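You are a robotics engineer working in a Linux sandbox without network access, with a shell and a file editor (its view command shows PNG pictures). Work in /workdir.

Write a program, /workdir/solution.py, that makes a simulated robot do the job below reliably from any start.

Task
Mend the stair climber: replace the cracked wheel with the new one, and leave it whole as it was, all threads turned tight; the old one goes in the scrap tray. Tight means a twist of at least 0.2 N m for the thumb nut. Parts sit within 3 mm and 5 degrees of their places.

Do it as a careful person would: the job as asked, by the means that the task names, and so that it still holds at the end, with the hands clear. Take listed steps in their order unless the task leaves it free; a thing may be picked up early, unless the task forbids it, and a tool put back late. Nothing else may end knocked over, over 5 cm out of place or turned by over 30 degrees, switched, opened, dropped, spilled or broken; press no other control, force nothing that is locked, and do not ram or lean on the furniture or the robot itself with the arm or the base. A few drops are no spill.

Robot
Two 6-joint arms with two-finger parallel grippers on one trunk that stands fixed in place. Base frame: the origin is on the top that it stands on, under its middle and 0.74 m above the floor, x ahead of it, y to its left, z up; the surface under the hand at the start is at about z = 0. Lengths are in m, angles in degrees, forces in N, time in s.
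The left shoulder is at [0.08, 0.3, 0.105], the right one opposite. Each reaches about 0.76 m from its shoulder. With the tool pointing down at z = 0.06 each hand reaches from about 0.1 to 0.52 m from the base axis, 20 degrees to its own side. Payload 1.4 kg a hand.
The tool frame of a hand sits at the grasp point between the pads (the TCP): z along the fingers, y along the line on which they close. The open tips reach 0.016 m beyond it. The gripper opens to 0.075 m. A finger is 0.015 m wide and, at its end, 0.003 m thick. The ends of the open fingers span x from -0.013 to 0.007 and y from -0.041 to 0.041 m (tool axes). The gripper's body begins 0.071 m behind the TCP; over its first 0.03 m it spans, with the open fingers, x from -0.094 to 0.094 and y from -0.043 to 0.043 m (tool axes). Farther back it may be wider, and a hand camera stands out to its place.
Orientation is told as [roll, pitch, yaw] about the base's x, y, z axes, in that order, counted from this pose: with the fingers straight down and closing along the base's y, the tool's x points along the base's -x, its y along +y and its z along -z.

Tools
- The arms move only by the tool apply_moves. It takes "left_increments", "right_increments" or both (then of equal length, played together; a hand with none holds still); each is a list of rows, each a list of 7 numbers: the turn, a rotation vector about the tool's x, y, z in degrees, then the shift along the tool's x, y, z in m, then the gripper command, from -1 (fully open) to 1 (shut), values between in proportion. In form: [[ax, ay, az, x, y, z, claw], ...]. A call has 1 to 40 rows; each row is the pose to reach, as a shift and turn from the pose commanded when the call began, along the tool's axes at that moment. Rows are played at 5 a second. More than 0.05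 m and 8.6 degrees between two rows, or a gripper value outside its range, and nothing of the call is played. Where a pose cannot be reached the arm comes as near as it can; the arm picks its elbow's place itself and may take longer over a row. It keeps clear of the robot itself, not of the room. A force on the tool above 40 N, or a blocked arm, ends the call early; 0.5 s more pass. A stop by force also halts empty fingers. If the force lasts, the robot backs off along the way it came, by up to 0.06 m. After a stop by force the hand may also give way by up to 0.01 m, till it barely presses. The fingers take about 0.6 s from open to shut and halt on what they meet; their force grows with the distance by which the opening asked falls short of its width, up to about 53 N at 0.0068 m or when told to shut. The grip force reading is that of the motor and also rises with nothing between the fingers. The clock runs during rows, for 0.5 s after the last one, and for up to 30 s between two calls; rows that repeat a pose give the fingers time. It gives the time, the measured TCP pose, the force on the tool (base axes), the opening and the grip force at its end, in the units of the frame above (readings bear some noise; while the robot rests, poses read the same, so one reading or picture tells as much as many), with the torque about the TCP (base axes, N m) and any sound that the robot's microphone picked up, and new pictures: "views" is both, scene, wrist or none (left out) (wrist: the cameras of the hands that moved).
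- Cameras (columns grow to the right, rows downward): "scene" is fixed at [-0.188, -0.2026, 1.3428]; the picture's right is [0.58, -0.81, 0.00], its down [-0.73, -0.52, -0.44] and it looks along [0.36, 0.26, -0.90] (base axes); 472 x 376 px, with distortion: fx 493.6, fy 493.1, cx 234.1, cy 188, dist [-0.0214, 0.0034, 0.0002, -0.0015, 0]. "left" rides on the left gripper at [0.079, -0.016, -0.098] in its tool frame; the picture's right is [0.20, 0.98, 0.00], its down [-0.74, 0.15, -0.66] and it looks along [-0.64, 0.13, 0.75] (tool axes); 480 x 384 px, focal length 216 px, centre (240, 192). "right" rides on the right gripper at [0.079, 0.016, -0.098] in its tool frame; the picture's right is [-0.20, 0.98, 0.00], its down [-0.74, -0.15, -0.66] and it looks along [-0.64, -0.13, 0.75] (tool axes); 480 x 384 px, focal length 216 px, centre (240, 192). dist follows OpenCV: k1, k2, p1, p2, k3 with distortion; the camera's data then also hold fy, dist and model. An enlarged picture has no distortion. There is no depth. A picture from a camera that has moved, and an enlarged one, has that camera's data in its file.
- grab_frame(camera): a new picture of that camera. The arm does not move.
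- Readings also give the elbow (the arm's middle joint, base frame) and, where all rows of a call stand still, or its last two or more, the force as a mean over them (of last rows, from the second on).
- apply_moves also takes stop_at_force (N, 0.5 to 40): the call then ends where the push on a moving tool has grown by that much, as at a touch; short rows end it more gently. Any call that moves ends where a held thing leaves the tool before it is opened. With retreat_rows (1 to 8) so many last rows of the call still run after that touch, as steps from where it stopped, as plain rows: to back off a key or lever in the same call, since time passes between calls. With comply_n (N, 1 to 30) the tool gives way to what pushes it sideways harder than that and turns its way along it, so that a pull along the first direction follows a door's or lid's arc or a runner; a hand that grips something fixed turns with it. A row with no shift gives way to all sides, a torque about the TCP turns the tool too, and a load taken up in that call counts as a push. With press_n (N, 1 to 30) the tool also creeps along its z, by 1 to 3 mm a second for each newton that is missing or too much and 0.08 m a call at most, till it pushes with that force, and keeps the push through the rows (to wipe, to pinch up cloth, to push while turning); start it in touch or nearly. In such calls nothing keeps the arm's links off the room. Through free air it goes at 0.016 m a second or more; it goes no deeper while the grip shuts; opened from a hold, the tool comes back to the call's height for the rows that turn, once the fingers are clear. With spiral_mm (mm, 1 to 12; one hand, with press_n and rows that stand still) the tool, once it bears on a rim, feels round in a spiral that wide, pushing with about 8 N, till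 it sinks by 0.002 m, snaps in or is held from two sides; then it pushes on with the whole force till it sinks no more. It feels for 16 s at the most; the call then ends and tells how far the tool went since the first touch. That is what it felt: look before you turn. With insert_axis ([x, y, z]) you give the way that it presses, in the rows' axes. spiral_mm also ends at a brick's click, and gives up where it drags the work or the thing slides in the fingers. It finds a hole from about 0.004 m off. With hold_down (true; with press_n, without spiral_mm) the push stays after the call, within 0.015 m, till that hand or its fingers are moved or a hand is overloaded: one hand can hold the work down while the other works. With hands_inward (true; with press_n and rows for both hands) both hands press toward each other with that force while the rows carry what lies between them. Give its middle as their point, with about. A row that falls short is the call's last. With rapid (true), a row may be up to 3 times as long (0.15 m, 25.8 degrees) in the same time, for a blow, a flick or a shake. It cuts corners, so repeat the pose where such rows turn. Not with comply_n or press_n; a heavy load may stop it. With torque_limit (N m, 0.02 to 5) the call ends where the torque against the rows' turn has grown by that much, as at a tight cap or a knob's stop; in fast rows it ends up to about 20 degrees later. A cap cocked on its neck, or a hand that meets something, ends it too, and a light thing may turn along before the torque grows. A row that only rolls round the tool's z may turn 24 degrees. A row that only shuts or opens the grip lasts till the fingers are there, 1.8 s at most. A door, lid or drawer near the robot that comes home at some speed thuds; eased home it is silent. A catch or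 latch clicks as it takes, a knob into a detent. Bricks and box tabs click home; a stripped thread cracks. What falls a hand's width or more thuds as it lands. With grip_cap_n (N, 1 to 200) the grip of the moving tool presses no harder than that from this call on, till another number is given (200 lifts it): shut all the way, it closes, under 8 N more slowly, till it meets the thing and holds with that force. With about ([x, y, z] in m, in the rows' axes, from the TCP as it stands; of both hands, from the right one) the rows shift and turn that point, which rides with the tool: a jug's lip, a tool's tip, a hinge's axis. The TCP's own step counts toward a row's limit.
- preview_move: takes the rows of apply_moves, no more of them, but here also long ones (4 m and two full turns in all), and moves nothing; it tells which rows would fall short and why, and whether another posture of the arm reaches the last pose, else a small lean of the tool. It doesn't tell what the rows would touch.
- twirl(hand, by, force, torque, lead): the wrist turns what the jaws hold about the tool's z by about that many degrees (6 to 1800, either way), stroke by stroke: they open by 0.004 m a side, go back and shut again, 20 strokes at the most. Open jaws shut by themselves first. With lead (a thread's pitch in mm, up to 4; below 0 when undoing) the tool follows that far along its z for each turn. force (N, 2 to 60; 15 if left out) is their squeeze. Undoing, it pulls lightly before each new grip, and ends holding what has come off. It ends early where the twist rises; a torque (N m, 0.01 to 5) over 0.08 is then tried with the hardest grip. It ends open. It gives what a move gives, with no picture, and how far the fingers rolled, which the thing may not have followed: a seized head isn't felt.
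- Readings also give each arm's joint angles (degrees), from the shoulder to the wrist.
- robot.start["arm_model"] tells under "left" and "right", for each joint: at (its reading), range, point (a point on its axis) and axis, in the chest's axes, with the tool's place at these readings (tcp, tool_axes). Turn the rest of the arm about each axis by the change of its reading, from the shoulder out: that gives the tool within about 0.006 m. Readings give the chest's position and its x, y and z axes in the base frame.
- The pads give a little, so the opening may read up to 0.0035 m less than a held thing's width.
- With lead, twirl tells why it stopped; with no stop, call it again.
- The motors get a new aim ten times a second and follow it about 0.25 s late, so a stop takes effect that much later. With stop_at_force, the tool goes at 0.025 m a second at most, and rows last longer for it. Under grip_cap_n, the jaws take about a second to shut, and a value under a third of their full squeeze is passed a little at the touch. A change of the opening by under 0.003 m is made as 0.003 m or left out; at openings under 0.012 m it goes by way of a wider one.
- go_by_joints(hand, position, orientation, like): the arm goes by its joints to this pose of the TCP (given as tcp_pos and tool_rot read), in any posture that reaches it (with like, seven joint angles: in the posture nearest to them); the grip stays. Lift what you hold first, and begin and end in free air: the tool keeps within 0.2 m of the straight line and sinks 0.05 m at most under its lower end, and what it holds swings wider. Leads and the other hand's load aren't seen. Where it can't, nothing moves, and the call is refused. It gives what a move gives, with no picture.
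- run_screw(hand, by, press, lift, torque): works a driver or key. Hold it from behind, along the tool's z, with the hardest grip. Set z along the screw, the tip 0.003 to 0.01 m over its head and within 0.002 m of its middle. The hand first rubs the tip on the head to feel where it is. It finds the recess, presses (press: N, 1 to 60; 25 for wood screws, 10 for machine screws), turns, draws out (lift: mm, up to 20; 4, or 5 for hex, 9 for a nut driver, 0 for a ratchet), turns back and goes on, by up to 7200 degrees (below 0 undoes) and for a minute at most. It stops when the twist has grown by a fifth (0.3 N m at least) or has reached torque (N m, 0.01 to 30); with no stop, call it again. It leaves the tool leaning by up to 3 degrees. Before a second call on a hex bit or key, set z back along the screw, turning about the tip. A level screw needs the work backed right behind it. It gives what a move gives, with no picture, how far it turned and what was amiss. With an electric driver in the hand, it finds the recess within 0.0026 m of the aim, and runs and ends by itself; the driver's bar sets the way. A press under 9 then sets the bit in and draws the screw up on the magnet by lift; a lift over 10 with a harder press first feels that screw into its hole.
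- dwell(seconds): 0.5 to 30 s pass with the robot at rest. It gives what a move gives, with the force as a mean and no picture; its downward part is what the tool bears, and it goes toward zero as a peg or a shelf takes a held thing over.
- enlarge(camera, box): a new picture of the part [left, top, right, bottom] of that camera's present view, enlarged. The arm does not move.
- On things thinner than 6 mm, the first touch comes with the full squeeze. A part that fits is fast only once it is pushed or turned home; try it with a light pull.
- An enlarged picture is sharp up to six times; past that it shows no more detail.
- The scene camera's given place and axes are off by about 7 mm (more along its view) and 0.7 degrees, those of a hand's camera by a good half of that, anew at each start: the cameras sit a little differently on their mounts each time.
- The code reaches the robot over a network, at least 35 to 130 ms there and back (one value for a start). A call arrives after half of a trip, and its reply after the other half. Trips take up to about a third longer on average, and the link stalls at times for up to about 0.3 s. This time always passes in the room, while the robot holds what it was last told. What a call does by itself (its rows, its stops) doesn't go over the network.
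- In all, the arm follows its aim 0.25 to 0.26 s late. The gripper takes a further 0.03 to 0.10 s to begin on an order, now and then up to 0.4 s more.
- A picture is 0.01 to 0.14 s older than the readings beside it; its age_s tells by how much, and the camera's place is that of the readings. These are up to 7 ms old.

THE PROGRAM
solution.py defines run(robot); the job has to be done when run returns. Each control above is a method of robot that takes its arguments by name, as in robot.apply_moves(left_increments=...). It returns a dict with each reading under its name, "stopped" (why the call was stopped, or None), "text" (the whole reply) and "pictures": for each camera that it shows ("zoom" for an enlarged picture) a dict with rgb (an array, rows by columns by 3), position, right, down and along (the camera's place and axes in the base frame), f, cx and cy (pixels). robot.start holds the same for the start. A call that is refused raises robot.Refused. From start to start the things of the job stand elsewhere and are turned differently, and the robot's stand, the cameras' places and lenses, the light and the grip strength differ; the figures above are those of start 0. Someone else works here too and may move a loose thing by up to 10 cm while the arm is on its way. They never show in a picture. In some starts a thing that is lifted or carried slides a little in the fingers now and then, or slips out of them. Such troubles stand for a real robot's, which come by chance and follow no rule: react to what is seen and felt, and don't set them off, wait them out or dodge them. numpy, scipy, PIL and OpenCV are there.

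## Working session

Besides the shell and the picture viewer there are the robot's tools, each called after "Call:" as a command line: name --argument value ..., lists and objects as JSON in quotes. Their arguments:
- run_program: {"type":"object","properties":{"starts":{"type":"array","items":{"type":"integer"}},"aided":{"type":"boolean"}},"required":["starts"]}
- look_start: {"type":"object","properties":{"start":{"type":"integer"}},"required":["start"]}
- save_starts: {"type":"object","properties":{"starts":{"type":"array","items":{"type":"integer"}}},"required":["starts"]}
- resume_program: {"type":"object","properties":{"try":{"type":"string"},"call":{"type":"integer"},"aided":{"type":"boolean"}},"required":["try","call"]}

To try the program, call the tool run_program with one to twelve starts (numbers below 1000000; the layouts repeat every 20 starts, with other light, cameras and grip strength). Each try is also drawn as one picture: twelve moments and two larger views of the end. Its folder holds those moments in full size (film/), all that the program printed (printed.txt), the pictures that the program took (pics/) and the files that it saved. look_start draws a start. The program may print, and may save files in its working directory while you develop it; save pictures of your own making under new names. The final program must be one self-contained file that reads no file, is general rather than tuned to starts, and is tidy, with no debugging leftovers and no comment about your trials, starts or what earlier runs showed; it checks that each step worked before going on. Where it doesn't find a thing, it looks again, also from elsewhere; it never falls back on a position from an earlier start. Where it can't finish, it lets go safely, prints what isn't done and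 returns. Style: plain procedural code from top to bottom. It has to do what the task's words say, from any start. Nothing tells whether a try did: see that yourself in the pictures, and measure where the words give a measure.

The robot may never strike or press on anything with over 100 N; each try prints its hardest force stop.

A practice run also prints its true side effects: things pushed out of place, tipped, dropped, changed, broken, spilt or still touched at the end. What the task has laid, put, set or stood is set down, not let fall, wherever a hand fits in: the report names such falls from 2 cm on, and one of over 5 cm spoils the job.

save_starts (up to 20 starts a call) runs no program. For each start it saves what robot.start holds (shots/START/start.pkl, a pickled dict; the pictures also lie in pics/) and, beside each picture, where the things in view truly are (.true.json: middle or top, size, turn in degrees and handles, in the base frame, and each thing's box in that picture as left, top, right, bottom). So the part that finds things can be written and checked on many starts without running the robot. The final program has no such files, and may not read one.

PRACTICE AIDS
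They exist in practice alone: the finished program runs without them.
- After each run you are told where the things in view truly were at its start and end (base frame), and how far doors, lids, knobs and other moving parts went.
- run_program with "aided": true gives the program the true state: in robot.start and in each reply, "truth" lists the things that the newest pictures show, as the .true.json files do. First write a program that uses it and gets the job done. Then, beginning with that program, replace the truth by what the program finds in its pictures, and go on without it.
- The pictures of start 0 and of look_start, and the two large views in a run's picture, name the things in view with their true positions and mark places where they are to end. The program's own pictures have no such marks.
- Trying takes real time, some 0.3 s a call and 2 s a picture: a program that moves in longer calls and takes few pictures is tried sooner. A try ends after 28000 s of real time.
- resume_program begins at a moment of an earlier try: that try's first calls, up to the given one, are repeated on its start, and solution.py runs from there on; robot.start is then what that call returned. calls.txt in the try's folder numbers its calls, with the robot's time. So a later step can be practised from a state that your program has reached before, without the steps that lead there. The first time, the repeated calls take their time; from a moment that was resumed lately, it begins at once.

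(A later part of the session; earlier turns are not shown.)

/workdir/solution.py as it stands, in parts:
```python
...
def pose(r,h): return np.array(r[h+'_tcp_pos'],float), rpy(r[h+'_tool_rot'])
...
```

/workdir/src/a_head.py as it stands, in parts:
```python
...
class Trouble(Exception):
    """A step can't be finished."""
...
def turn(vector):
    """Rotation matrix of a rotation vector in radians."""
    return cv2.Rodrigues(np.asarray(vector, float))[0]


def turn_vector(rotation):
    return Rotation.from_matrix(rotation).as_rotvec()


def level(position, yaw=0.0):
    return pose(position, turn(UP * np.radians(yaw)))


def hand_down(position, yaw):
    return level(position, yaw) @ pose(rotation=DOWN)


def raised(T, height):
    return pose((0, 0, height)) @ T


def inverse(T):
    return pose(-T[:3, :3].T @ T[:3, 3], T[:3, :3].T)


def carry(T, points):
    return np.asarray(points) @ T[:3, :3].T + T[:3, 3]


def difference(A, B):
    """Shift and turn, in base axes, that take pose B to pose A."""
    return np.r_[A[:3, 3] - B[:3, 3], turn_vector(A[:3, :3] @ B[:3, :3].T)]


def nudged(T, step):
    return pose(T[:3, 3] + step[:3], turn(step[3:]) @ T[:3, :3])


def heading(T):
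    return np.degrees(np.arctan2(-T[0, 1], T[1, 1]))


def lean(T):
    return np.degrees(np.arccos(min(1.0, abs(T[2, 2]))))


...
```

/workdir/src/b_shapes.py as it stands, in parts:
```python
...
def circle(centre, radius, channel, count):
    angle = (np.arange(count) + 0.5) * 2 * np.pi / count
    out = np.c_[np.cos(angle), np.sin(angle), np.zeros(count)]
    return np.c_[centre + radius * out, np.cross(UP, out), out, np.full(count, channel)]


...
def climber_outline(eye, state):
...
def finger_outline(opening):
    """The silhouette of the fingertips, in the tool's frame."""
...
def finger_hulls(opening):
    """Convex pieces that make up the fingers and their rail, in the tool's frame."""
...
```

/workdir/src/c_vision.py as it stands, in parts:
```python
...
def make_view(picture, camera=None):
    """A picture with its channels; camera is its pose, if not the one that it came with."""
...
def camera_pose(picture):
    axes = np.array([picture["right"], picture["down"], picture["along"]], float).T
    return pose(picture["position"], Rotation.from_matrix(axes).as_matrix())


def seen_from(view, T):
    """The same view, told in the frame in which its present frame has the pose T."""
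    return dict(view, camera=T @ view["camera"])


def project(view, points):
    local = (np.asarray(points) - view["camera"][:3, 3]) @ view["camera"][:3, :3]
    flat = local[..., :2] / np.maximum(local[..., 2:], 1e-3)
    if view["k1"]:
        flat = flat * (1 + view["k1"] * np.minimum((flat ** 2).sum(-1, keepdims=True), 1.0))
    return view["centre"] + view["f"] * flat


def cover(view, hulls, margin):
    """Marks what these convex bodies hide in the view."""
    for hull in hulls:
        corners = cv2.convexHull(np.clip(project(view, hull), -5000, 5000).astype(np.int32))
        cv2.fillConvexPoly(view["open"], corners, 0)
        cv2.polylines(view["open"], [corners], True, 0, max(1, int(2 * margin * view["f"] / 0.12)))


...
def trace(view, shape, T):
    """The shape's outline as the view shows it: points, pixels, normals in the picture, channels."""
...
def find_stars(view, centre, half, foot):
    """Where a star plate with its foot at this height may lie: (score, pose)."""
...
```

```bash
cd /workdir && cat src/c_vision.py
```

```text
# ---------------------------------------------------------------- pictures

def make_view(picture, camera=None):
    """A picture with its channels; camera is its pose, if not the one that it came with."""
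    rgb = cv2.GaussianBlur(np.asarray(picture["rgb"], np.float32), (0, 0), 0.8)
    r, g, b = rgb.transpose(2, 0, 1)
    light = (r + g + b) / 3
    return {"rgb": rgb, "channels": np.stack([light, -light, (g + b) / 2 - r, r - b, r, r - g]),
            "camera": camera_pose(picture) if camera is None else camera,
            "f": picture["f"], "centre": np.array([picture["cx"], picture["cy"]]) - 0.5,
            "k1": picture["dist"][0] if "dist" in picture else 0.0,
            "open": np.ones(light.shape, np.uint8)}


def camera_pose(picture):
    axes = np.array([picture["right"], picture["down"], picture["along"]], float).T
    return pose(picture["position"], Rotation.from_matrix(axes).as_matrix())


def seen_from(view, T):
    """The same view, told in the frame in which its present frame has the pose T."""
    return dict(view, camera=T @ view["camera"])


def project(view, points):
    local = (np.asarray(points) - view["camera"][:3, 3]) @ view["camera"][:3, :3]
    flat = local[..., :2] / np.maximum(local[..., 2:], 1e-3)
    if view["k1"]:
        flat = flat * (1 + view["k1"] * np.minimum((flat ** 2).sum(-1, keepdims=True), 1.0))
    return view["centre"] + view["f"] * flat


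def cover(view, hulls, margin):
    """Marks what these convex bodies hide in the view."""
    for hull in hulls:
        corners = cv2.convexHull(np.clip(project(view, hull), -5000, 5000).astype(np.int32))
        cv2.fillConvexPoly(view["open"], corners, 0)
        cv2.polylines(view["open"], [corners], True, 0, max(1, int(2 * margin * view["f"] / 0.12)))


def is_open(view, pixels):
    height, width = view["open"].shape
    u, v = np.round(pixels).astype(int).T
    inside = (u > 3) & (u < width - 4) & (v > 3) & (v < height - 4)
    return inside & (view["open"][np.clip(v, 0, height - 1), np.clip(u, 0, width - 1)] > 0)


def trace(view, shape, T):
    """The shape's outline as the view shows it: points, pixels, normals in the picture, channels."""
    outline = placed(shape(carry(inverse(T), view["camera"][:3, 3])), T)
    outline = outline[is_open(view, project(view, outline[:, :3]))]
    points = outline[:, :3]
    pixels = project(view, points)
    along = project(view, points + 1e-4 * outline[:, 3:6]) - pixels
    normals = np.c_[along[:, 1], -along[:, 0]] / (np.linalg.norm(along, axis=1, keepdims=True) + 1e-12)
    outward = project(view, points + 1e-4 * outline[:, 6:9]) - pixels
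    return points, pixels, normals * np.sign((outward * normals).sum(1, keepdims=True)), outline[:, 9]


def edge_offsets(view, pixels, normals, channels, reach):
    """How far along each normal the picture's edge lies, and whether there is one."""
    steps = np.arange(-reach - 2, reach + 3)
    sideways = np.array([-1.5, 0, 1.5])[:, None] * normals[:, None, None, ::-1] * [1, -1]
    grid = pixels[:, None, None] + steps[:, None, None] * normals[:, None, None] + sideways
    layer = np.broadcast_to(channels[:, None, None], grid.shape[:3])
    profile = map_coordinates(view["channels"], [layer, grid[..., 1], grid[..., 0]], order=1, mode="nearest").mean(2)
    fall = (profile[:, :-2] - profile[:, 2:]) / 2
    best = 1 + np.argmax(fall[:, 1:-1] * np.exp(-0.5 * (steps[2:-2] / reach) ** 2), axis=1)
    before, peak, after = (fall[np.arange(len(best)), best + k] for k in (-1, 0, 1))
    offset = steps[1:-1][best] + 0.5 * (before - after) / np.minimum(before - 2 * peak + after, -1e-6)
    return offset, (peak > 2.5) & (peak >= before) & (peak >= after)


def slide_to_edges(view, shape, T, span):
    """Shifts the pose across the view, by up to span (m), to where the outline meets most edges."""
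    _, pixels, normals, channels = trace(view, shape, T)
    if len(pixels) < 10:
        return T
    depth = (T[:3, 3] - view["camera"][:3, 3]) @ view["camera"][:3, 2]
    scale = view["f"] / depth
    step = max(1.5, span * scale / 16)
    soft = np.stack([cv2.GaussianBlur(c, (0, 0), 0.6 * step) for c in view["channels"]])
    line = np.arange(-16, 17) * step
    line = line[abs(line) <= span * scale + 0.01]
    shifts = np.stack(np.meshgrid(line, line), -1).reshape(-1, 2)
    height, width = view["open"].shape

    def level_at(offset):
        at = np.round(pixels + offset * normals + shifts[:, None]).astype(int)
        return soft[channels.astype(int), np.clip(at[..., 1], 0, height - 1), np.clip(at[..., 0], 0, width - 1)]

    best = shifts[np.argmax(np.tanh((level_at(-step) - level_at(step)) / 20).mean(1))]
    return pose(view["camera"][:3, :2] @ best / scale) @ T


def fit_pose(views, shape, guess, spread, span=0.0):
    """Fits a shape's pose to the edges in the views.

    spread is how far the guess may be off: three lengths (m) and three angles (degrees), in the
    shape's axes. Returns the pose, the share of the outline that lies on edges, and the fit's
    information matrix.
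    """
    axes = np.kron(np.eye(2), guess[:3, :3])
    prior = axes @ np.diag(1 / np.r_[spread[:3], np.radians(spread[3:])] ** 2) @ axes.T
    T = slide_to_edges(views[0], shape, guess, span) if span else guess
    for width in (0.0035, 0.0025, 0.0016, 0.001, 0.0007, 0.0005, 0.0005):
        rows, offsets, scales, total = [], [], [], 0
        for view in views:
            points, pixels, normals, channels = trace(view, shape, T)
            total += len(points)
            if not len(points):
                continue
            camera = view["camera"]
            depth = (points - camera[:3, 3]) @ camera[:3, 2]
            reach = max(2, int(round(width * view["f"] / np.median(depth))))
            offset, found = edge_offsets(view, pixels, normals, channels, reach)
            inward = -(normals * (pixels - view["centre"])).sum(1) / view["f"]
            slope = np.c_[normals, inward] @ camera[:3, :3].T * (view["f"] / depth)[:, None]
            rows.append(np.c_[slope, np.cross(points - T[:3, 3], slope)][found])
            offsets.append(offset[found])
            scales.append(np.full(found.sum(), reach / 4))
        if sum(map(len, offsets)) < 8:
            return guess, 0.0, np.zeros((6, 6))
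        rows, offsets, scales = np.vstack(rows), np.concatenate(offsets), np.concatenate(scales)
        step = np.zeros(6)
        for _ in range(4):
            weight = 1 / (scales ** 2 + (offsets - rows @ step) ** 2) / 4
            weight *= abs(offsets - rows @ step) < 4 * scales
            information = rows.T @ (rows * weight[:, None])
            step = np.linalg.solve(information + prior, rows.T @ (weight * offsets) + prior @ difference(guess, T))
        T = nudged(T, step)
    return T, float((abs(offsets - rows @ step) < 2 * scales).sum() / total), information


# ---------------------------------------------------------------- finding things on the bench

def ground_grid(centre, half, pitch):
    line = np.arange(-half, half + pitch / 2, pitch)
    return np.stack(np.meshgrid(centre[0] + line, centre[1] + line, indexing="ij"), -1)


def from_above(view, grid, height):
    """The picture laid onto a level plane, and where on it the picture shows something."""
    points = np.concatenate([grid, np.full(grid.shape[:2] + (1,), height)], -1)
    pixels = np.clip(project(view, points), -1e4, 1e4).astype(np.float32)
    rgb = cv2.remap(view["rgb"], pixels[..., 0], pixels[..., 1], cv2.INTER_LINEAR)
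    shown = cv2.remap(view["open"], pixels[..., 0], pixels[..., 1], cv2.INTER_NEAREST) > 0
    ahead = (points - view["camera"][:3, 3]) @ view["camera"][:3, 2] > 0.02
    return rgb, shown & ahead


def colour_at(view, points):
    pixels = project(view, points)
    return np.stack([map_coordinates(view["rgb"][..., k], pixels.T[::-1], order=1, mode="nearest")
                     for k in range(3)], -1)


def tealness(rgb):
    return ((rgb[..., 1] + rgb[..., 2]) / 2 - rgb[..., 0]) / (rgb.mean(-1) + 15)


def redness(rgb):
    return (rgb[..., 0] - rgb[..., 1] - np.abs(rgb[..., 1] - rgb[..., 2])) / (rgb[..., 0] + 20)


def peaks(score, grid, gap, least):
    """The best places of a score map, best first: (score, xy, cell)."""
    score, found = score.copy(), []
    while len(found) < 8 and score.max() > least:
        cell = np.unravel_index(np.argmax(score), score.shape)
        found.append((float(score[cell]), grid[cell], cell))
        score[np.linalg.norm(grid - grid[cell], axis=-1) < gap] = -np.inf
    return found


def find_stars(view, centre, half, foot):
    """Where a star plate with its foot at this height may lie: (score, pose)."""
    pitch = 0.002
    grid = ground_grid(centre, half, pitch)
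    rgb, shown = from_above(view, grid, foot + 0.005)
    teal = (np.clip((tealness(rgb) - 0.15) / 0.2, 0, 1) * shown).astype(np.float32)
    scores, yaws = [], np.arange(-60, 60, 4)
    for yaw in yaws:
        corners = carry(level((0, 0, 0), yaw), star_outline(0)[:, :3])[:, 1::-1]
        inside = cv2.fillPoly(np.zeros((85, 85), np.float32), [np.round(corners / pitch + 42).astype(np.int32)], 1)
        around = cv2.dilate(inside, np.ones((11, 11))) - inside
        scores.append(cv2.filter2D(teal, -1, inside / inside.sum() - around / around.sum(),
                                   borderType=cv2.BORDER_CONSTANT))
    best = np.argmax(scores, axis=0)
    return [(score, level((*xy, foot), yaws[best[cell]]))
            for score, xy, cell in peaks(np.max(scores, axis=0), grid, 0.06, 0.4)]


def find_rings(view, centre, half, height, inner, outer, channel, least):
    """Where a light round patch lies within a darker ring: (score, xy)."""
    pitch = (outer - inner) / 4
    grid = ground_grid(centre, half, pitch)
    rgb, shown = from_above(view, grid, height)
    value = np.log(10 + (rgb[..., 0] if channel == WARM else rgb.mean(-1)))
    contrasts = []
    for angle in np.arange(16) * np.pi / 8:
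        shifts = [-np.round(np.array([np.cos(angle), np.sin(angle)]) * r / pitch).astype(int) for r in (inner, outer)]
        both = np.roll(shown, shifts[0], (0, 1)) & np.roll(shown, shifts[1], (0, 1))
        contrasts.append(both * np.clip(np.roll(value, shifts[0], (0, 1)) - np.roll(value, shifts[1], (0, 1)), -1, 0.9))
    score = np.sort(contrasts, axis=0)[2:10].mean(0)
    return [(s, xy) for s, xy, _ in peaks(score, grid, 2 * outer, least)]


def find_wheels(view, centre, half):
    return [(s, level((*xy, 0))) for s, xy in find_rings(view, centre, half, 0.03, 0.024, 0.032, LIGHT, 0.4)]


def find_tray(view, centre, half):
    """The middle of the red that the view shows at the height of the tray's rim, and its area."""
    pitch = 0.003
    grid = ground_grid(centre, half, pitch)
    rgb, shown = from_above(view, grid, 0.025)
    red = cv2.morphologyEx(((redness(rgb) > 0.3) & shown).astype(np.uint8), cv2.MORPH_OPEN, np.ones((3, 3)))
    count, labels, stats, _ = cv2.connectedComponentsWithStats(red)
    if count < 2:
        return None, 0.0
    cells = grid[labels == 1 + np.argmax(stats[1:, cv2.CC_STAT_AREA])]
    middle, (width, length), angle = cv2.minAreaRect(cells.astype(np.float32))
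    return level((*middle, 0), angle + (90 if length > width else 0)), len(cells) * pitch ** 2
```

```bash
cd /workdir && cat base.py kin.py
```

```text
import numpy as np, time, os, pickle
from scipy.spatial.transform import Rotation as Rot
R0=np.diag([-1.,1,-1])
class A: pass
def rpy(r): return Rot.from_euler('xyz',r,degrees=True).as_matrix()@R0
def pose(r,h): return np.array(r[h+'_tcp_pos'],float), rpy(r[h+'_tool_rot'])
def claw(w): return float(np.clip(1-2*w/0.075,-1,1))
LOG=[]
class Arm:
    def __init__(s,robot,h):
        s.robot=robot; s.h=h; s.r=robot.start; s.claw=-1.
    def call(s,name,**k):
        t=time.time()
        r=getattr(s.robot,name)(**k)
        if s.h+'_tcp_pos' in r: s.r=r
        LOG.append((name,k,{a:b for a,b in r.items() if a!='pictures'},{c:{a:b for a,b in p.items()} for c,p in r.get('pictures',{}).items()}))
        s.dt=time.time()-t
        return r
    def rel(s,dp,rv=(0,0,0),step=0.03,hold=0,**k):
        p,R=pose(s.r,s.h)
        d=R.T@np.array(dp,float); a=R.T@np.array(rv,float)
        n=int(max(1,np.ceil(np.linalg.norm(d)/step),np.ceil(np.linalg.norm(a)/8)))
        rows=[[*map(float,a*(i+1)/n),*map(float,d*(i+1)/n),s.claw] for i in range(n)]
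        rows+=[rows[-1]]*hold
        return s.call('apply_moves',**{s.h+'_increments':rows},**k)
    def err(s,P,rot):
        p,R=pose(s.r,s.h)
        return np.array(P)-p, Rot.from_matrix(rpy(rot)@R.T).as_rotvec(degrees=True)
    def go(s,P,rot,n=2,v=True):
        for i in range(n):
            d,a=s.err(P,rot); s.rel(d,a)
            if v: d,a=s.err(P,rot); print('  go',i,np.round(d*1000,1),np.round(a,1),s.r[s.h+'_joint angles'],s.r[s.h+'_force'],s.r['stopped'],round(s.dt,2))
    def show(s,t=''):
        print(t,[s.r[s.h+k] for k in ('_tcp_pos','_tool_rot','_force','_moment','_width','_grasp_force','_joint angles')],s.r['stopped'],s.r['time_s'],round(s.dt,2))
    def zoom(s,box): return s.call('enlarge',camera=s.h,box=box)
    def frame(s): return s.call('grab_frame',camera=s.h)
def save(): pickle.dump(LOG,open('log.pkl','wb'))
import numpy as np
from scipy.spatial.transform import Rotation as Rot
J=[0,1,3,4,5,6]
class Kin:
    def __init__(s,start,h):
        m=start['arm_model'][h]
        c=np.array(start['chest position'])
        s.at=np.array(m['at'])[J]; s.rng=np.array(m['range'])[J]
        s.pt=np.array(m['point'])[J]+c; s.ax=np.array(m['axis'])[J]; s.ax/=np.linalg.norm(s.ax,axis=1)[:,None]
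        s.tcp=np.array(m['tcp'])+c; s.R=Rot.from_matrix(np.array(m['tool_axes']).T).as_matrix()
    def fk(s,q):
        R=np.eye(3); t=np.zeros(3); P=[];A=[]
        for i in range(6):
            P.append(R@s.pt[i]+t); A.append(R@s.ax[i])
            Ri=Rot.from_rotvec(s.ax[i]*np.radians(q[i]-s.at[i])).as_matrix()
            t=t+R@(s.pt[i]-Ri@s.pt[i]); R=R@Ri
        p=R@s.tcp+t
        Jm=np.array([np.r_[np.cross(a,p-o),a] for o,a in zip(P,A)]).T
        return p,R@s.R,Jm
    def ik(s,p,R,q=None):
        q=np.array(s.at if q is None else q,float)
        for i in range(60):
            pp,RR,Jm=s.fk(q)
            e=np.r_[p-pp,Rot.from_matrix(R@RR.T).as_rotvec()]
            if np.linalg.norm(e)<1e-7: break
            d=np.degrees(np.linalg.solve(Jm.T@Jm+1e-6*np.eye(6),Jm.T@e))
            q+=d*min(1,20/np.abs(d).max())
        return q,np.linalg.norm(e)
```

View /workdir/start0/pics/000_scene.png

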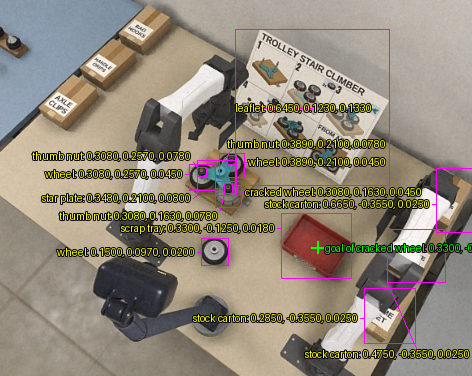

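```bash
cd /workdir && ls runs/*/pics | head -120; ls tmp; cat solution.py | tail -30; cat mont.py; cat shots/4/pics/000_scene.true.json | head -c 2500
```

```text
runs/002_start1/pics:
000_left.json
000_left.png
000_right.json
000_right.png
000_scene.json
000_scene.png

runs/003_start4/pics:
000_left.json
000_left.png
000_right.json
000_right.png
000_scene.json
000_scene.png

runs/004_start4/pics:
000_left.json
000_left.png
000_right.json
000_right.png
000_scene.json
000_scene.png
001_zoom.json
001_zoom.png
002_zoom.json
002_zoom.png
003_zoom.json
003_zoom.png
004_zoom.json
004_zoom.png
005_zoom.json
005_zoom.png
006_zoom.json
006_zoom.png
007_zoom.json
007_zoom.png
008_zoom.json
008_zoom.png
009_zoom.json
009_zoom.png
010_zoom.json
010_zoom.png

runs/005_start4/pics:
000_left.json
000_left.png
000_right.json
000_right.png
000_scene.json
000_scene.png
008_right.json
008_right.png
009_zoom.json
009_zoom.png
014_right.json
014_right.png
015_zoom.json
015_zoom.png
021_right.json
021_right.png
022_zoom.json
022_zoom.png
028_right.json
028_right.png
029_zoom.json
029_zoom.png
035_right.json
035_right.png
036_zoom.json
036_zoom.png
042_right.json
042_right.png
043_zoom.json
043_zoom.png
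114_right.json
114_right.png
115_zoom.json
115_zoom.png
117_right.json
117_right.png
118_zoom.json
118_zoom.png

runs/006_start4/pics:
000_left.json
000_left.png
000_right.json
000_right.png
000_scene.json
000_scene.png
003_zoom.json
003_zoom.png
006_zoom.json
006_zoom.png
010_zoom.json
010_zoom.png
014_right.json
014_right.png
015_zoom.json
015_zoom.png
016_zoom.json
016_zoom.png
021_right.json
021_right.png
022_zoom.json
022_zoom.png
026_right.json
026_right.png
027_zoom.json
027_zoom.png
034_right.json
034_right.png
035_zoom.json
035_zoom.png
036_right.json
036_right.png
037_zoom.json
037_zoom.png
038_right.json
m.png
sheet0.png
sheet1.png
        s.tcp=np.array(m['tcp'])+c; s.R=Rot.from_matrix(np.array(m['tool_axes']).T).as_matrix()
    def fk(s,q):
        R=np.eye(3); t=np.zeros(3); P=[];A=[]
        for i in range(6):
            P.append(R@s.pt[i]+t); A.append(R@s.ax[i])
            Ri=Rot.from_rotvec(s.ax[i]*np.radians(q[i]-s.at[i])).as_matrix()
            t=t+R@(s.pt[i]-Ri@s.pt[i]); R=R@Ri
        p=R@s.tcp+t
        Jm=np.array([np.r_[np.cross(a,p-o),a] for o,a in zip(P,A)]).T
        return p,R@s.R,Jm
    def ik(s,p,R,q=None):
        q=np.array(s.at if q is None else q,float)
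        for i in range(60):
            pp,RR,Jm=s.fk(q)
            e=np.r_[p-pp,Rot.from_matrix(R@RR.T).as_rotvec()]
            if np.linalg.norm(e)<1e-7: break
            d=np.degrees(np.linalg.solve(Jm.T@Jm+1e-6*np.eye(6),Jm.T@e))
            q+=d*min(1,20/np.abs(d).max())
        return q,np.linalg.norm(e)
def run(robot):
    for h,y in (('right',-0.27),('left',0.25)):
        a=Arm(robot,h)
        a.go([0.17,y*0.3,0.10],[0,0,70 if h=='right' else -70],2,0)
        for w in (0.075,0.05,0.028,0.012):
            a.claw=claw(w); a.rel([0,0,0],hold=5); a.frame()
            a.zoom([160,140,320,268])
            if w==0.028: a.zoom([200,140,280,204])
        a.claw=-1
        a.go([0.35,y,0.13],[0,0,0],1,0)
    save()
import sys,cv2,numpy as np
out=sys.argv[1]; n=int(sys.argv[2]); fs=sys.argv[3:]
ims=[]
for f in fs:
    im=cv2.imread(f); im=cv2.resize(im,(480,384),interpolation=cv2.INTER_AREA)
    cv2.putText(im,f.split('/')[-1][:-4],(3,14),0,0.5,(0,255,255),1); ims.append(im)
while len(ims)%n: ims.append(ims[0]*0)
cv2.imwrite(out,np.vstack([np.hstack(ims[i:i+n]) for i in range(0,len(ims),n)]))
{"time_s": 0.0, "things": [{"name": "wheel", "centre": [0.275, -0.266, 0.02], "size": [0.076, 0.076, 0.04], "yaw": 58.0, "tilt": 0, "foot_top_z": [0.0, 0.04], "box": [260, 207, 295, 238]}, {"name": "wheel", "centre": [0.389, -0.09, 0.045], "size": [0.076, 0.076, 0.04], "yaw": -90.0, "tilt": 0, "foot_top_z": [0.025, 0.065], "box": [162, 210, 197, 242]}, {"name": "wheel", "centre": [0.308, -0.043, 0.045], "size": [0.076, 0.076, 0.04], "yaw": -90.0, "tilt": 0, "foot_top_z": [0.025, 0.065], "box": [166, 246, 205, 280]}, {"name": "star plate", "centre": [0.348, -0.09, 0.08], "size": [0.122, 0.108, 0.027], "yaw": -90.0, "tilt": 0, "foot_top_z": [0.066, 0.093], "box": [172, 215, 228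, 261]}, {"name": "thumb nut", "centre": [0.389, -0.09, 0.078], "size": [0.026, 0.026, 0.015], "yaw": -90.0, "tilt": 0, "foot_top_z": [0.071, 0.086], "box": [172, 208, 185, 221]}, {"name": "thumb nut", "centre": [0.308, -0.043, 0.078], "size": [0.026, 0.026, 0.015], "yaw": -90.0, "tilt": 0, "foot_top_z": [0.071, 0.086], "box": [177, 244, 191, 258]}, {"name": "thumb nut", "centre": [0.308, -0.137, 0.078], "size": [0.026, 0.026, 0.015], "yaw": -90.0, "tilt": 0, "foot_top_z": [0.071, 0.086], "box": [215, 220, 228, 233]}, {"name": "cracked wheel", "centre": [0.308, -0.137, 0.045], "size": [0.076, 0.076, 0.04], "yaw": -90.0, "tilt": 0, "foot_top_z": [0.025, 0.065], "box": [204, 221, 241, 254]}, {"name": "scrap tray", "top": [0.33, -0.425, 0.004], "size": [0.148, 0.108], "yaw": -90.0}, {"name": "scrap tray", "centre": [0.33, -0.425, 0.018], "size": [0.16, 0.12, 0.035], "yaw": -90.0, "tilt": 0, "foot_top_z": [0.0, 0.035], "box": [269, 145, 332, 209]}, {"name": "stock carton", "centre": [0.475, 0.475, 0.025], "size": [0.1, 0.16, 0.05], "yaw": -91.0, "tilt": 0, "foot_top_z": [0.0, 0.05]}, {"name": "stock carton", "centre": [0.285, 0.475, 0.025], "size": [0.1, 0.16, 0.05], "yaw": -89.0, "tilt": 0, "foot_top_z": [0.0, 0.05]}, {"name": "leaflet", "centre": [0.59, -0.049, 0.133], "size": [0.42, 0.193, 0.265], "yaw": -76.0, "tilt": 0, "foot_top_z": [0.0, 0.265], "box": [-6, 52, 204, 278]}, {"name": "stock carton", "centre": [0.665, 0.475, 0.025], "size": [0.1, 0.16, 0.05], "yaw": -89.0, "tilt": 0, "foot_top_z": [0.0, 0.05]}, {"name": "stock carton", "centre": [0.475, -0.655, 0.025], "size": [0.1, 0.16, 0.05], "yaw": -89.0, "tilt": 0, "foot_top_z": [0.0, 0.05], "box": [293, 89, 363, 119]}, {"name": "stock carton", "centre": [0.285, -0.655, 0.025], "size": [0.1, 0.16, 0.05], "yaw": -91.0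, "tilt": 0, "
```

```bash
cd /workdir && python3 mont.py tmp/m.png 3 runs/005_start4/pics/008_right.png runs/005_start4/pics/009_zoom.png runs/005_start4/pics/028_right.png runs/005_start4/pics/029_zoom.png runs/006_start4/pics/034_right.png runs/006_start4/pics/035_zoom.png; ls runs/010_start4/pics | grep png | head -30
```

```text
000_left.png
000_right.png
000_scene.png
005_right.png
006_zoom.png
008_right.png
009_zoom.png
011_right.png
012_zoom.png
013_zoom.png
016_right.png
017_zoom.png
023_left.png
024_zoom.png
026_left.png
027_zoom.png
030_left.png
031_zoom.png
032_zoom.png
034_left.png
035_zoom.png
```

View /workdir/tmp/m.png

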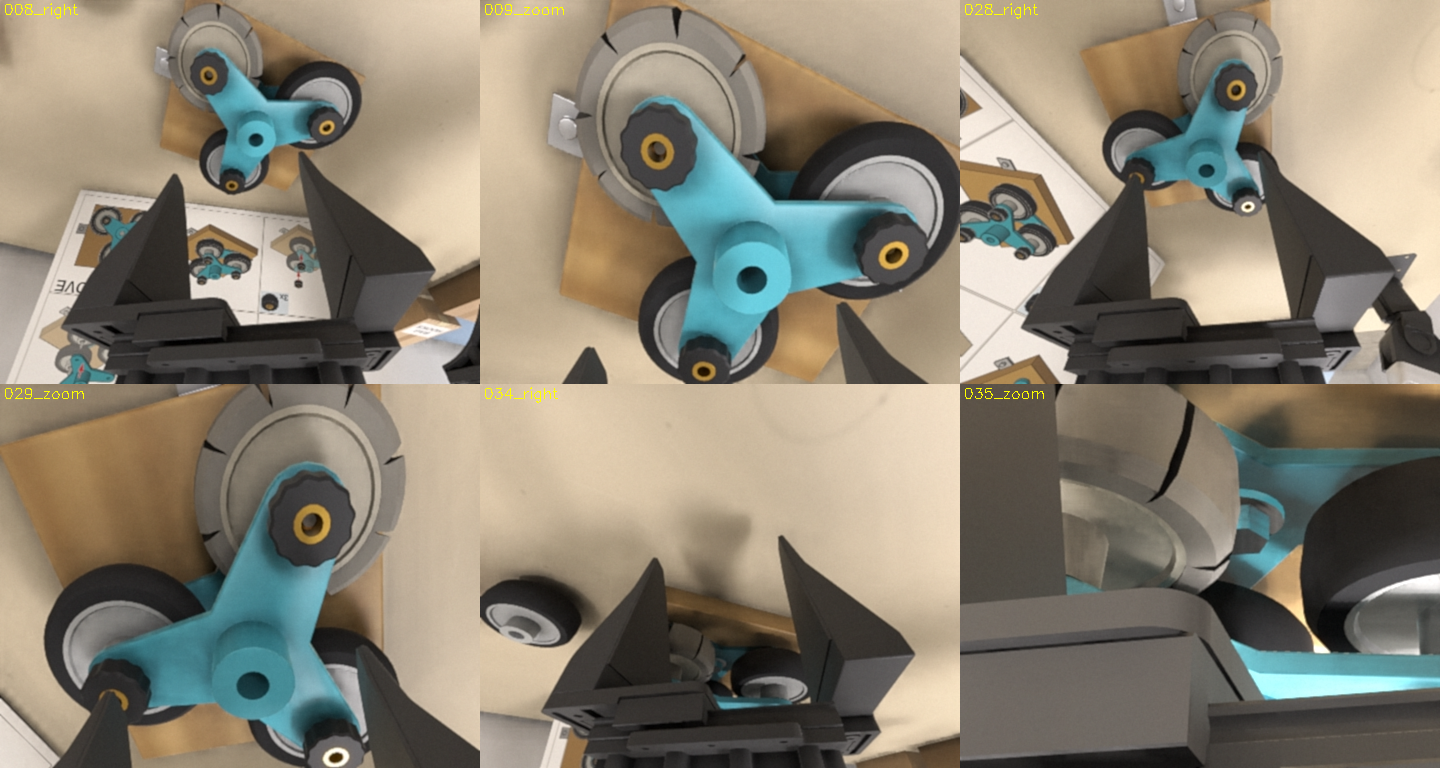

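```bash
cd /workdir && cat > src/d_arm.py <<'EOF'
# ---------------------------------------------------------------- moving an arm
# An arm keeps q (its joint readings), aim (the joints last commanded) and offset (what has to be
# added to q to get where the tool truly is).

def make_arm(robot, side):
    model, chest = robot.start["arm_model"][side], np.array(robot.start["chest position"])
    axes = np.array(model["axis"], float)[JOINTS]
    arm = {"robot": robot, "side": side, "at": np.array(model["at"], float)[JOINTS],
           "range": np.array(model["range"], float)[JOINTS], "points": np.array(model["point"])[JOINTS] + chest,
           "axes": axes / np.linalg.norm(axes, axis=1, keepdims=True),
           "tool_at": pose(model["tcp"] + chest, Rotation.from_matrix(np.transpose(model["tool_axes"])).as_matrix()),
           "offset": np.zeros(6), "claw": -1.0, "held": None, "calibrated": False}
    read(arm, robot.start)
    picture = robot.start["pictures"][side]
    arm["mount"] = inverse(forward(arm, arm["q"])[0]) @ camera_pose(picture)
    arm["lens"] = make_view(picture, np.eye(4))
    arm["aim"], arm["rest"] = arm["q"], arm["q"]
    return arm


def forward(arm, q):
    """The tool's pose at these joint angles, and how it changes with each degree of them."""
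    T, points, axes = np.eye(4), [], []
    for point, axis, angle in zip(arm["points"], arm["axes"], np.radians(q - arm["at"])):
        points.append(carry(T, point))
        axes.append(T[:3, :3] @ axis)
        rotation = turn(axis * angle)
        T = T @ pose(point - rotation @ point, rotation)
    T = T @ arm["tool_at"]
    return T, np.radians(np.c_[np.cross(axes, T[:3, 3] - points), axes]).T


def bearing(arm, position):
    """The direction in which the arm stretches to get there."""
    return np.degrees(np.arctan2(position[1] - arm["points"][0, 1], position[0] - arm["points"][0, 0]))


def solve(arm, T, seed=None):
    """The joint angles for a pose, or None."""
    q = np.r_[bearing(arm, T[:3, 3]), arm["at"][1:]] if seed is None else seed
    for _ in range(25):
        reached, slopes = forward(arm, q)
        miss = difference(T, reached)
        if np.abs(miss).max() < 1e-6:
            return q
        step = np.linalg.solve(slopes.T @ slopes + 1e-10 * np.eye(6), slopes.T @ miss)
        q = q + step * min(1.0, 30 / np.abs(step).max())
    return None


def room(arm, q):
    """Degrees left to the nearest end of a joint."""
    return -np.inf if q is None else min((q - arm["range"][:, 0]).min(), (arm["range"][:, 1] - q).min())


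def joints_for(arm, T, seed=None):
    """The readings at which the tool truly has this pose, or None."""
    q = solve(arm, T, seed)
    return None if q is None else q - arm["offset"]


def leaning(arm, T, angle):
    """The pose with the fingers leant away from the shoulder."""
    axis = level((0, 0, 0), bearing(arm, T[:3, 3]))[:3, 1]
    return nudged(T, np.r_[0, 0, 0, -np.radians(angle) * axis])


def eased(arm, T, seed=None):
    """The joints for a pose, leaning the hand as little as its wrist requires."""
    for angle in np.arange(0, 46, 1.5):
        q = joints_for(arm, leaning(arm, T, angle), seed)
        if room(arm, q) > 2:
            return q
    raise Trouble("a place is out of the arm's reach")


def tool(arm):
    return forward(arm, arm["q"] + arm["offset"])[0]


def read(arm, reply):
    side = arm["side"]
    rotation = Rotation.from_euler("xyz", reply[side + "_tool_rot"], degrees=True).as_matrix() @ DOWN
    coarse = np.array(reply[side + "_joint angles"], float)[JOINTS]
    fine = solve(arm, pose(reply[side + "_tcp_pos"], rotation), coarse)
    arm["q"] = coarse if fine is None else fine
    arm["opening"] = reply[side + "_width"]
    arm["reply"] = reply


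def command(arm, aims, **options):
    """Plays these joint aims. Returns why the move was stopped, if it was."""
    poses = [forward(arm, arm["aim"])[0]]
    rows = [arm["aim"]]
    for aim in aims:
        step = difference(forward(arm, aim)[0], poses[-1])
        count = int(max(np.linalg.norm(step[:3]) / 0.04, np.degrees(np.linalg.norm(step[3:])) / 7.5)) + 1
        rows += list(np.linspace(rows[-1], aim, count + 1)[1:])
        poses += [forward(arm, q)[0] for q in rows[-count:]]
    for first in range(0, len(rows) - 1, 40):
        steps = [inverse(poses[first]) @ T for T in poses[first + 1:first + 41]]
        increments = [[*np.degrees(turn_vector(T[:3, :3])).tolist(), *T[:3, 3].tolist(), arm["claw"]] for T in steps]
        reply = arm["robot"].apply_moves(**{arm["side"] + "_increments": increments}, **options)
        read(arm, reply)
        arm["aim"] = arm["q"] if reply["stopped"] else rows[first + len(steps)]
        if reply["stopped"]:
            return reply["stopped"]
    return None


def follow(arm, path, free=True, **options):
    """Leads the joints along a path, each aim ahead of it by what friction holds back.

    In free air, what a moving joint misses at the end shows how far its aim is off.
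    """
    steps = np.diff([arm["q"]] + list(path), axis=0)
    moving = np.abs(steps).sum(0) > 0.12
    aims = list(path + LAG * np.sign(steps) * moving)
    stopped = command(arm, aims + aims[-1:] * 2, **options)
    if free and not stopped:
        arm["aim"] = arm["aim"] + (np.abs(steps[-3:].sum(0)) > 0.4) * np.clip(arm["q"] - path[-1], -3, 3)
    return stopped


def line(arm, start, end, pace):
    """The joints along a straight way between two poses."""
    step = difference(end, start)
    count = int(max(np.linalg.norm(step[:3]) / pace, np.degrees(np.linalg.norm(step[3:])) / 6.5)) + 1
    path, seed = [], None
    for share in np.arange(1, count + 1) / count:
        path.append(eased(arm, nudged(start, share * step), seed))
        seed = path[-1]
    return path


def move(arm, T, pace=0.02, **options):
    return follow(arm, line(arm, tool(arm), T, pace), **options)


def settle(arm, T, tolerance=0.0006, tries=4):
    """Brings the tool to a pose in free air, from above, with all play taken up for a descent."""
    goal = eased(arm, T)
    slopes = forward(arm, goal)[1]
    sinking = np.linalg.solve(slopes, [0, 0, -0.012, 0, 0, 0])
    sinking = np.where(np.abs(sinking) > 0.25, np.sign(sinking) * np.maximum(np.abs(sinking), 0.9), 0.0)
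    for _ in range(tries):
        sideways = (sinking == 0) * (np.abs(goal - arm["q"]) > 0.06)
        back = goal - sinking - 0.9 * sideways
        back = np.clip(back, arm["range"][:, 0] + 1, arm["range"][:, 1] - 1)
        away = np.sign(back - arm["q"]) * (back != goal)
        ramp = [back + share * (goal - back) + LAG * np.sign(goal - back) for share in (0.25, 0.5, 0.75, 1, 1, 1, 1)]
        command(arm, [back + LAG * away] * 3 + ramp)
        arm["aim"] = arm["aim"] + (back != goal) * np.clip(arm["q"] - goal, -3, 3)
        miss = slopes @ (arm["q"] - goal)
        if np.linalg.norm(miss[:2]) < tolerance and np.linalg.norm(np.r_[miss[2], 0.1 * miss[3:]]) < 2.5 * tolerance:
            break


def grip(arm, opening, **options):
    arm["claw"] = float(np.clip(1 - 2 * opening / FULL_OPENING, -1, 1))
    command(arm, [arm["aim"]] * 4, **options)


def relax(arm):
    """Takes the push off whatever the tool bears on."""
    command(arm, [(arm["aim"] + arm["q"]) / 2, arm["q"], arm["q"]])
EOF
cat > src/e_sense.py <<'EOF'
# ---------------------------------------------------------------- looking with a hand's camera

def hand_view(arm, points=None, fingers=True):
    """A picture from the hand's camera, enlarged around these points, with the fingers masked."""
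    height, width = arm["lens"]["open"].shape
    camera = tool(arm) @ arm["mount"]
    low, high = np.zeros(2), np.array([width, height], float)
    if points is not None:
        pixels = np.clip(project(seen_from(arm["lens"], camera), points), low, high)
        size = np.clip((np.ptp(pixels, axis=0) / high).max() * 1.1, 0.2, 1) * high
        low = np.clip((pixels.min(0) + pixels.max(0) - size) / 2, low, high - size)
        high = low + size
    reply = arm["robot"].enlarge(camera=arm["side"], box=[int(round(v)) for v in (*low, *high)])
    view = make_view(reply["pictures"]["zoom"], camera)
    if fingers:
        cover(view, [carry(tool(arm), hull) for hull in finger_hulls(arm["opening"])], 0.0012)
    return view


def around(T, radius, foot, top):
    return carry(T, np.vstack([circle(UP * z, radius, 0, 12)[:, :3] for z in (foot, top)]))


def calibrate_camera(arm):
    """Finds how the camera sits on the hand from where it sees the fingertips."""
    grip(arm, 0.05)
    outline, T = finger_outline(arm["opening"]), tool(arm)
    view = hand_view(arm, around(T, 0.042, -0.025, 0.02), fingers=False)
    seen, support, _ = fit_pose([view], lambda eye: outline, T, [0.005] * 3 + [0.4] * 3, span=0.012)
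    if support > 0.6:
        arm["mount"] = inverse(seen) @ view["camera"]
        arm["calibrated"] = True
    return arm["calibrated"]


def see_climber(arm, job, spread, span=0.0):
    """The climber's pose as the hand sees it, or None."""
    view = hand_view(arm, around(job["climber"], 0.095, 0.02, 0.07))
    seen, support, _ = fit_pose([view], lambda eye: climber_outline(eye, job), job["climber"], spread, span)
    return seen if support > 0.45 else None


def align(arm, job, spread=(0.004, 0.004, 0.004, 1.5, 1.5, 1.5), span=0.008):
    """Corrects the arm's offsets by a look at the climber."""
    seen = see_climber(arm, job, spread, span)
    if seen is None:
        return False
    arm["offset"] = solve(arm, job["climber"] @ inverse(seen) @ tool(arm), arm["q"]) - arm["q"]
    return True


def survey_climber(arm, job):
    """Measures the climber's place: level on the bench, where it needs the least joint offsets."""
    seen = see_climber(arm, job, [0.02] * 3 + [5] * 3, span=0.04)
    if seen is None:
        return False
    from_climber = inverse(seen) @ tool(arm)
    place = np.array([seen[0, 3], seen[1, 3], heading(seen)])

    def offsets(p):
        return solve(arm, level((p[0], p[1], 0), p[2]) @ from_climber, arm["q"]) - arm["q"]

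    steps = np.diag([0.001, 0.001, 0.2])
    slopes = np.array([offsets(place + step) - offsets(place) for step in steps]).T
    place = place - steps @ np.linalg.lstsq(slopes, offsets(place), rcond=None)[0]
    job["climber"], arm["offset"] = level((place[0], place[1], 0), place[2]), offsets(place)
    return True
EOF
cat > src/z_dev.py <<'EOF'
# ================================================================ development only
import time as _time, pickle as _pickle, os as _os
np.set_printoptions(precision=2, suppress=True, linewidth=200)
_N = [0]
_LOG = []
_T0 = _time.time()
_TRUTH = [None]
class Spy:
    def __init__(s, robot):
        s._r = robot; s.start = robot.start; s.Refused = robot.Refused
    def __getattr__(s, name):
        def call(**k):
            r = getattr(s._r, name)(**k)
            _N[0] += 1
            if r.get("truth"): _TRUTH[0] = r["truth"]
            _LOG.append((name, k, {a: b for a, b in r.items() if a != "pictures"}))
            if r.get("stopped") or name in ("twirl",) or "reach" in r["text"]:
                print("   [%d %s] %s" % (_N[0], name, " | ".join(l for l in r["text"].split("\n") if not l.startswith(("left_", "right_", "chest", "time_s")))[:600]))
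            return r
        return call
def say(*a): print("[%d t%.0f]" % (_N[0], _time.time() - _T0), *a)
def show(arm, tag=""):
    r, s = arm["reply"], arm["side"]; T = tool(arm)
    say(tag, "tool", T[:3, 3] * 1000, "yaw %.1f lean %.1f" % (heading(T), lean(T)), "w %.1f" % (arm["opening"] * 1000), "F", r[s + "_force"], "M", r[s + "_moment"], "g", r[s + "_grasp_force"], "aim-q", arm["aim"] - arm["q"], "t", r["time_s"])
def truth(name):
    return [(t["centre"], t["yaw"], t["tilt"]) for t in (_TRUTH[0] or []) if t["name"] == name and "centre" in t]
_fit_pose = fit_pose
_K = [0]
def fit_pose(views, shape, guess, spread, span=0.0):
    T, support, info = _fit_pose(views, shape, guess, spread, span)
    d = difference(T, guess)
    say("  fit support %.2f" % support, d[:3] * 1000, np.degrees(d[3:]))
    im = np.clip(views[0]["rgb"], 0, 255).astype(np.uint8)[..., ::-1].copy()
    im[views[0]["open"] == 0] = im[views[0]["open"] == 0] // 2 + np.array([60, 0, 60], np.uint8)
    im = cv2.resize(im, None, fx=2, fy=2, interpolation=cv2.INTER_CUBIC)
    for p in trace(views[0], shape, T)[1]:
        cv2.circle(im, tuple(np.round((p * 2 + 0.5) * 8).astype(int).tolist()), 8, (0, 0, 255), -1, cv2.LINE_AA, 3)
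    _K[0] += 1
    cv2.imwrite("fit_%03d_%d.jpg" % (_N[0], _K[0]), im, [cv2.IMWRITE_JPEG_QUALITY, 85])
    return T, support, info
def dump(): _pickle.dump(_LOG, open("log.pkl", "wb"))
EOF
cat > build.sh <<'EOF'
#!/bin/bash
# usage: build.sh [experiment.py]  (dev build)
cd /workdir
python3 - "$@" <<'P'
import sys,glob
parts=sorted(glob.glob('src/[a-y]_*.py'))
if sys.argv[1:]!=['final']: parts+=['src/z_dev.py']+sys.argv[1:]
open('solution.py','w').write('\n\n'.join(open(p).read().rstrip('\n')+'\n' for p in parts))
P
python3 -m py_compile solution.py
EOF
chmod +x build.sh; mkdir -p exp
cat > exp/common.py <<'EOF'
def begin(robot, side=None):
    scene = make_view(robot.start["pictures"]["scene"])
    star = find_stars(scene, (0.3, 0), 0.45, PLATE_SEAT)[0][1]
    job = {"plate": True, "wheels": ["other"] * 3, "nuts": ["tight"] * 3, "board": np.eye(4)}
    job["climber"] = level((star[0, 3], star[1, 3], 0), heading(star))
    arm = make_arm(robot, side or ("left" if star[1, 3] > 0 else "right"))
    p = job["climber"][:3, 3]
    b = bearing(arm, p)
    move(arm, raised(tool(arm), 0.04)); show(arm, "up")
    say("cal", calibrate_camera(arm))
    move(arm, hand_down(p + UP * 0.15 + level((0, 0, 0), b)[:3, 0] * 0.0, b), 0.03); show(arm, "over")
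    say("survey", survey_climber(arm, job), job["climber"][:3, 3], heading(job["climber"]), arm["offset"])
    job["wheels"] = ["sound", "sound", "other"]
    align(arm, job); say(arm["offset"])
    return arm, job
EOF
cat > exp/e1.py <<'EOF'
def run(robot):
    robot = Spy(robot)
    arm, job = begin(robot)
    say(arm["range"].tolist())
    nut = carry(job["climber"], AXLES[2] + UP * NUT_SEAT)
    T = hand_down(nut + UP * (TIP + 0.003), bearing(arm, nut))
    grip(arm, 0.042)
    move(arm, raised(T, 0.022)); show(arm, "hover"); align(arm, job); say(arm["offset"])
    settle(arm, raised(T, 0.018)); show(arm, "settled"); say(raised(T, 0.018)[:3, 3] * 1000); align(arm, job); say(arm["offset"])
    follow(arm, line(arm, tool(arm), T, 0.004)); show(arm, "down"); align(arm, job); show(arm, "seen")
    hand_view(arm, around(pose(nut), 0.03, 0, 0.02))
    relax(arm); show(arm, "relaxed")
    for k in range(8):
        r = robot.twirl(hand=arm["side"], by=-360, force=20, torque=0.6, lead=-1.0); read(arm, r); arm["aim"] = arm["q"]; show(arm, "twirl")
        job["nuts"][2] = "other"
        hand_view(arm, around(pose(nut), 0.03, 0, 0.02)); say(truth("thumb nut")); align(arm, job); show(arm, "seen")
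        if arm["opening"] < 0.028: break
    arm["claw"] = 1.0
    move(arm, raised(tool(arm), 0.025), 0.005); show(arm, "lifted")
    hand_view(arm, around(pose(nut), 0.03, 0, 0.04)); say(truth("thumb nut"))
    dump()
EOF
./build.sh exp/common.py exp/e1.py
```

```text
(no output)
```

Call:
run_program --starts '[4]' --aided true

```text
start 4: the program ran to its end; ended at 27 s after 22 calls; force stops 0; side effects: none; picture: runs/011_start4/film.png
truly, at the start (base frame, m): wheel middle [0.275, -0.266, 0.02], turned 58.0 degrees; wheel middle [0.389, -0.09, 0.045], turned -90.0 degrees; wheel middle [0.308, -0.043, 0.045], turned -90.0 degrees; star plate middle [0.348, -0.09, 0.08], turned -90.0 degrees; thumb nut middle [0.389, -0.09, 0.078], turned -90.0 degrees; thumb nut middle [0.308, -0.043, 0.078], turned -90.0 degrees; thumb nut middle [0.308, -0.137, 0.078], turned -90.0 degrees; cracked wheel middle [0.308, -0.137, 0.045], turned -90.0 degrees; scrap tray top [0.33, -0.425, 0.004], turned -90.0 degrees; scrap tray middle [0.33, -0.425, 0.018], turned -90.0 degrees; stock carton middle [0.475, 0.475, 0.025], turned -91.0 degrees; stock carton middle [0.285, 0.475, 0.025], turned -89.0 degrees; leaflet middle [0.59, -0.049, 0.133], turned -76.0 degrees; stock carton middle [0.665, 0.475, 0.025], turned -89.0 degrees; stock carton middle [0.475, -0.655, 0.025], turned -89.0 degrees; stock carton middle [0.285, -0.655, 0.025], turned -91.0 degrees
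truly, at the end (base frame, m): wheel middle [0.275, -0.266, 0.02], turned 58.0 degrees; wheel middle [0.389, -0.09, 0.045], turned -90.0 degrees; wheel middle [0.308, -0.043, 0.045], turned -90.0 degrees; star plate middle [0.349, -0.09, 0.08], turned -90.0 degrees; thumb nut middle [0.389, -0.09, 0.078], turned -90.0 degrees; thumb nut middle [0.308, -0.043, 0.078], turned -90.0 degrees; thumb nut middle [0.308, -0.137, 0.078], turned -90.0 degrees; cracked wheel middle [0.308, -0.137, 0.045], turned -90.0 degrees; scrap tray top [0.33, -0.425, 0.004], turned -90.0 degrees; stock carton middle [0.475, 0.475, 0.025], turned -91.0 degrees; stock carton middle [0.285, 0.475, 0.025], turned -89.0 degrees; scrap tray middle [0.33, -0.425, 0.018], turned -90.0 degrees; leaflet middle [0.59, -0.049, 0.133], turned -76.0 degrees; stock carton middle [0.665, 0.475, 0.025], turned -89.0 degrees
 ] [ 0.16 -0.17 -0.05]
[3 t4] cal True
[4 t5] over tool [ 320.2 -104.6  150.3] yaw 36.8 lean 0.4 w 50.1 F [-4.3, -2.1, -2.0] M [-0.01, -0.05, -0.03] g 0.0 aim-q [ 0.4   0.9  -0.8   0.65 -0.2  -0.47] t 6.2
[5 t6]   fit support 0.18 [ 4.02 30.29  8.36] [1.52 0.59 2.42]
[5 t6] survey False [ 0.32 -0.11  0.  ] -0.0 [0. 0. 0. 0. 0. 0.]
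[6 t7]   fit support 0.07 [0.24 4.78 0.47] [-0.82  0.21 -0.28]
[6 t7] [0. 0. 0. 0. 0. 0.]
[6 t7] [[-148.0, 173.0], [-88.0, 118.0], [2.0, 175.0], [-88.0, 88.0], [2.0, 178.0], [-118.0, 118.0]]
[8 t10] hover tool [ 295.4 -154.4  111. ] yaw 32.1 lean 0.2 w 42.0 F [2.6, 1.4, 0.0] M [0.03, 0.03, 0.0] g 0.1 aim-q [-0.4  -0.9   0.8  -0.65  0.6  -0.25] t 9.8
[9 t10]   fit support 0.07 [ 1.07 -1.7  -2.47] [-0.08 -0.52  0.4 ]
[9 t10] [0. 0. 0. 0. 0. 0.]
[12 t15] settled tool [ 295.4 -152.4  107.9] yaw 32.4 lean 0.2 w 42.0 F [-0.3, -0.6, 1.6] M [0.0, 0.03, 0.0] g 0.1 aim-q [ 0.04  0.9   0.8  -0.65  0.6   0.55] t 17.9
[12 t15] [ 295.   -152.77  108.  ]
[13 t16]   fit support 0.10 [-0.18 -1.31 -0.05] [-0.55 -0.4   0.15]
[13 t16] [0. 0. 0. 0. 0. 0.]
[14 t19] down tool [ 292.5 -154.3   92.3] yaw 31.8 lean 0.5 w 42.0 F [-0.3, 0.4, 3.4] M [0.01, 0.01, 0.04] g 0.0 aim-q [ 0.04  1.14  0.8  -0.65  0.6   0.3 ] t 19.9
[15 t19]   fit support 0.09 [-1.27 -2.42 -2.57] [-0.7  -1.15 -0.04]
[15 t19] seen tool [ 292.5 -154.3   92.3] yaw 31.8 lean 0.5 w 42.0 F [-0.3, 0.4, 3.4] M [0.01, 0.01, 0.04] g 0.0 aim-q [ 0.04  1.14  0.8  -0.65  0.6   0.3 ] t 19.9
[17 t23] relaxed tool [ 292.3 -154.1   92.7] yaw 31.8 lean 0.5 w 42.0 F [0.1, -0.8, 1.1] M [0.06, 0.01, 0.06] g 0.1 aim-q [-0.05  0.02  0.06 -0.09  0.   -0.05] t 21.3
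   [18 twirl] fingers rolled: 0.0 | strokes: 0 | stopped: the jaws are shut, and hold nothing
[18 t27] twirl tool [ 292.6 -151.9   92.4] yaw 31.8 lean 0.4 w 0.0 F [-0.7, -0.1, 0.4] M [-0.02, 0.06, 0.03] g 26.2 aim-q [0. 0. 0. 0. 0. 0.] t 25.2
[19 t28] [([0.389, -0.09, 0.078], -90.0, 0), ([0.308, -0.043, 0.078], -90.0, 0), ([0.308, -0.137, 0.078], -90.0, 0)]
[20 t29]   fit support 0.08 [-2.53  4.2   4.13] [ 0.03 -0.05 -0.03]
[20 t29] seen tool [ 292.6 -151.9   92.4] yaw 31.8 lean 0.4 w 0.0 F [-0.7, -0.1, 0.4] M [-0.02, 0.06, 0.03] g 26.2 aim-q [0. 0. 0. 0. 0. 0.] t 25.2
[21 t30] lifted tool [ 293.2 -152.   114.1] yaw 31.9 lean 0.3 w 0.0 F [-0.2, 0.1, -2.5] M [0.06, 0.0, 0.01] g 26.5 aim-q [ 0.06 -0.84 -0.8   0.65 -0.    0.16] t 27.3
[22 t31] [([0.389, -0.09, 0.078], -90.0, 0), ([0.308, -0.043, 0.078], -90.0, 0), ([0.308, -0.137, 0.078], -90.0, 0)]
```

```bash
cd /workdir && ls runs/011_start4; head -5 runs/011_start4/printed.txt; python3 mont.py tmp/m.png 3 $(ls runs/011_start4/fit_*.jpg | head -3)
```

```text
calls.txt
film
film.png
fit_003_1.jpg
fit_005_2.jpg
fit_006_3.jpg
fit_009_4.jpg
fit_013_5.jpg
fit_015_6.jpg
fit_020_7.jpg
log.pkl
pics
printed.txt
solution.py
[1 t2] up tool [ 398.8 -293.6  163.7] yaw -0.1 lean 4.1 w 75.0 F [0.0, 0.3, -1.2] M [0.01, -0.01, 0.02] g 0.0 aim-q [-0.11 -0.9  -0.8   0.65  0.01 -0.01] t 2.1
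[3 t4]   fit support 0.93 [-1.99 -2.55  4.4 ] [ 0.16 -0.17 -0.05]
[3 t4] cal True
[4 t5] over tool [ 320.2 -104.6  150.3] yaw 36.8 lean 0.4 w 50.1 F [-4.3, -2.1, -2.0] M [-0.01, -0.05, -0.03] g 0.0 aim-q [ 0.4   0.9  -0.8   0.65 -0.2  -0.47] t 6.2
[5 t6]   fit support 0.18 [ 4.02 30.29  8.36] [1.52 0.59 2.42]
```

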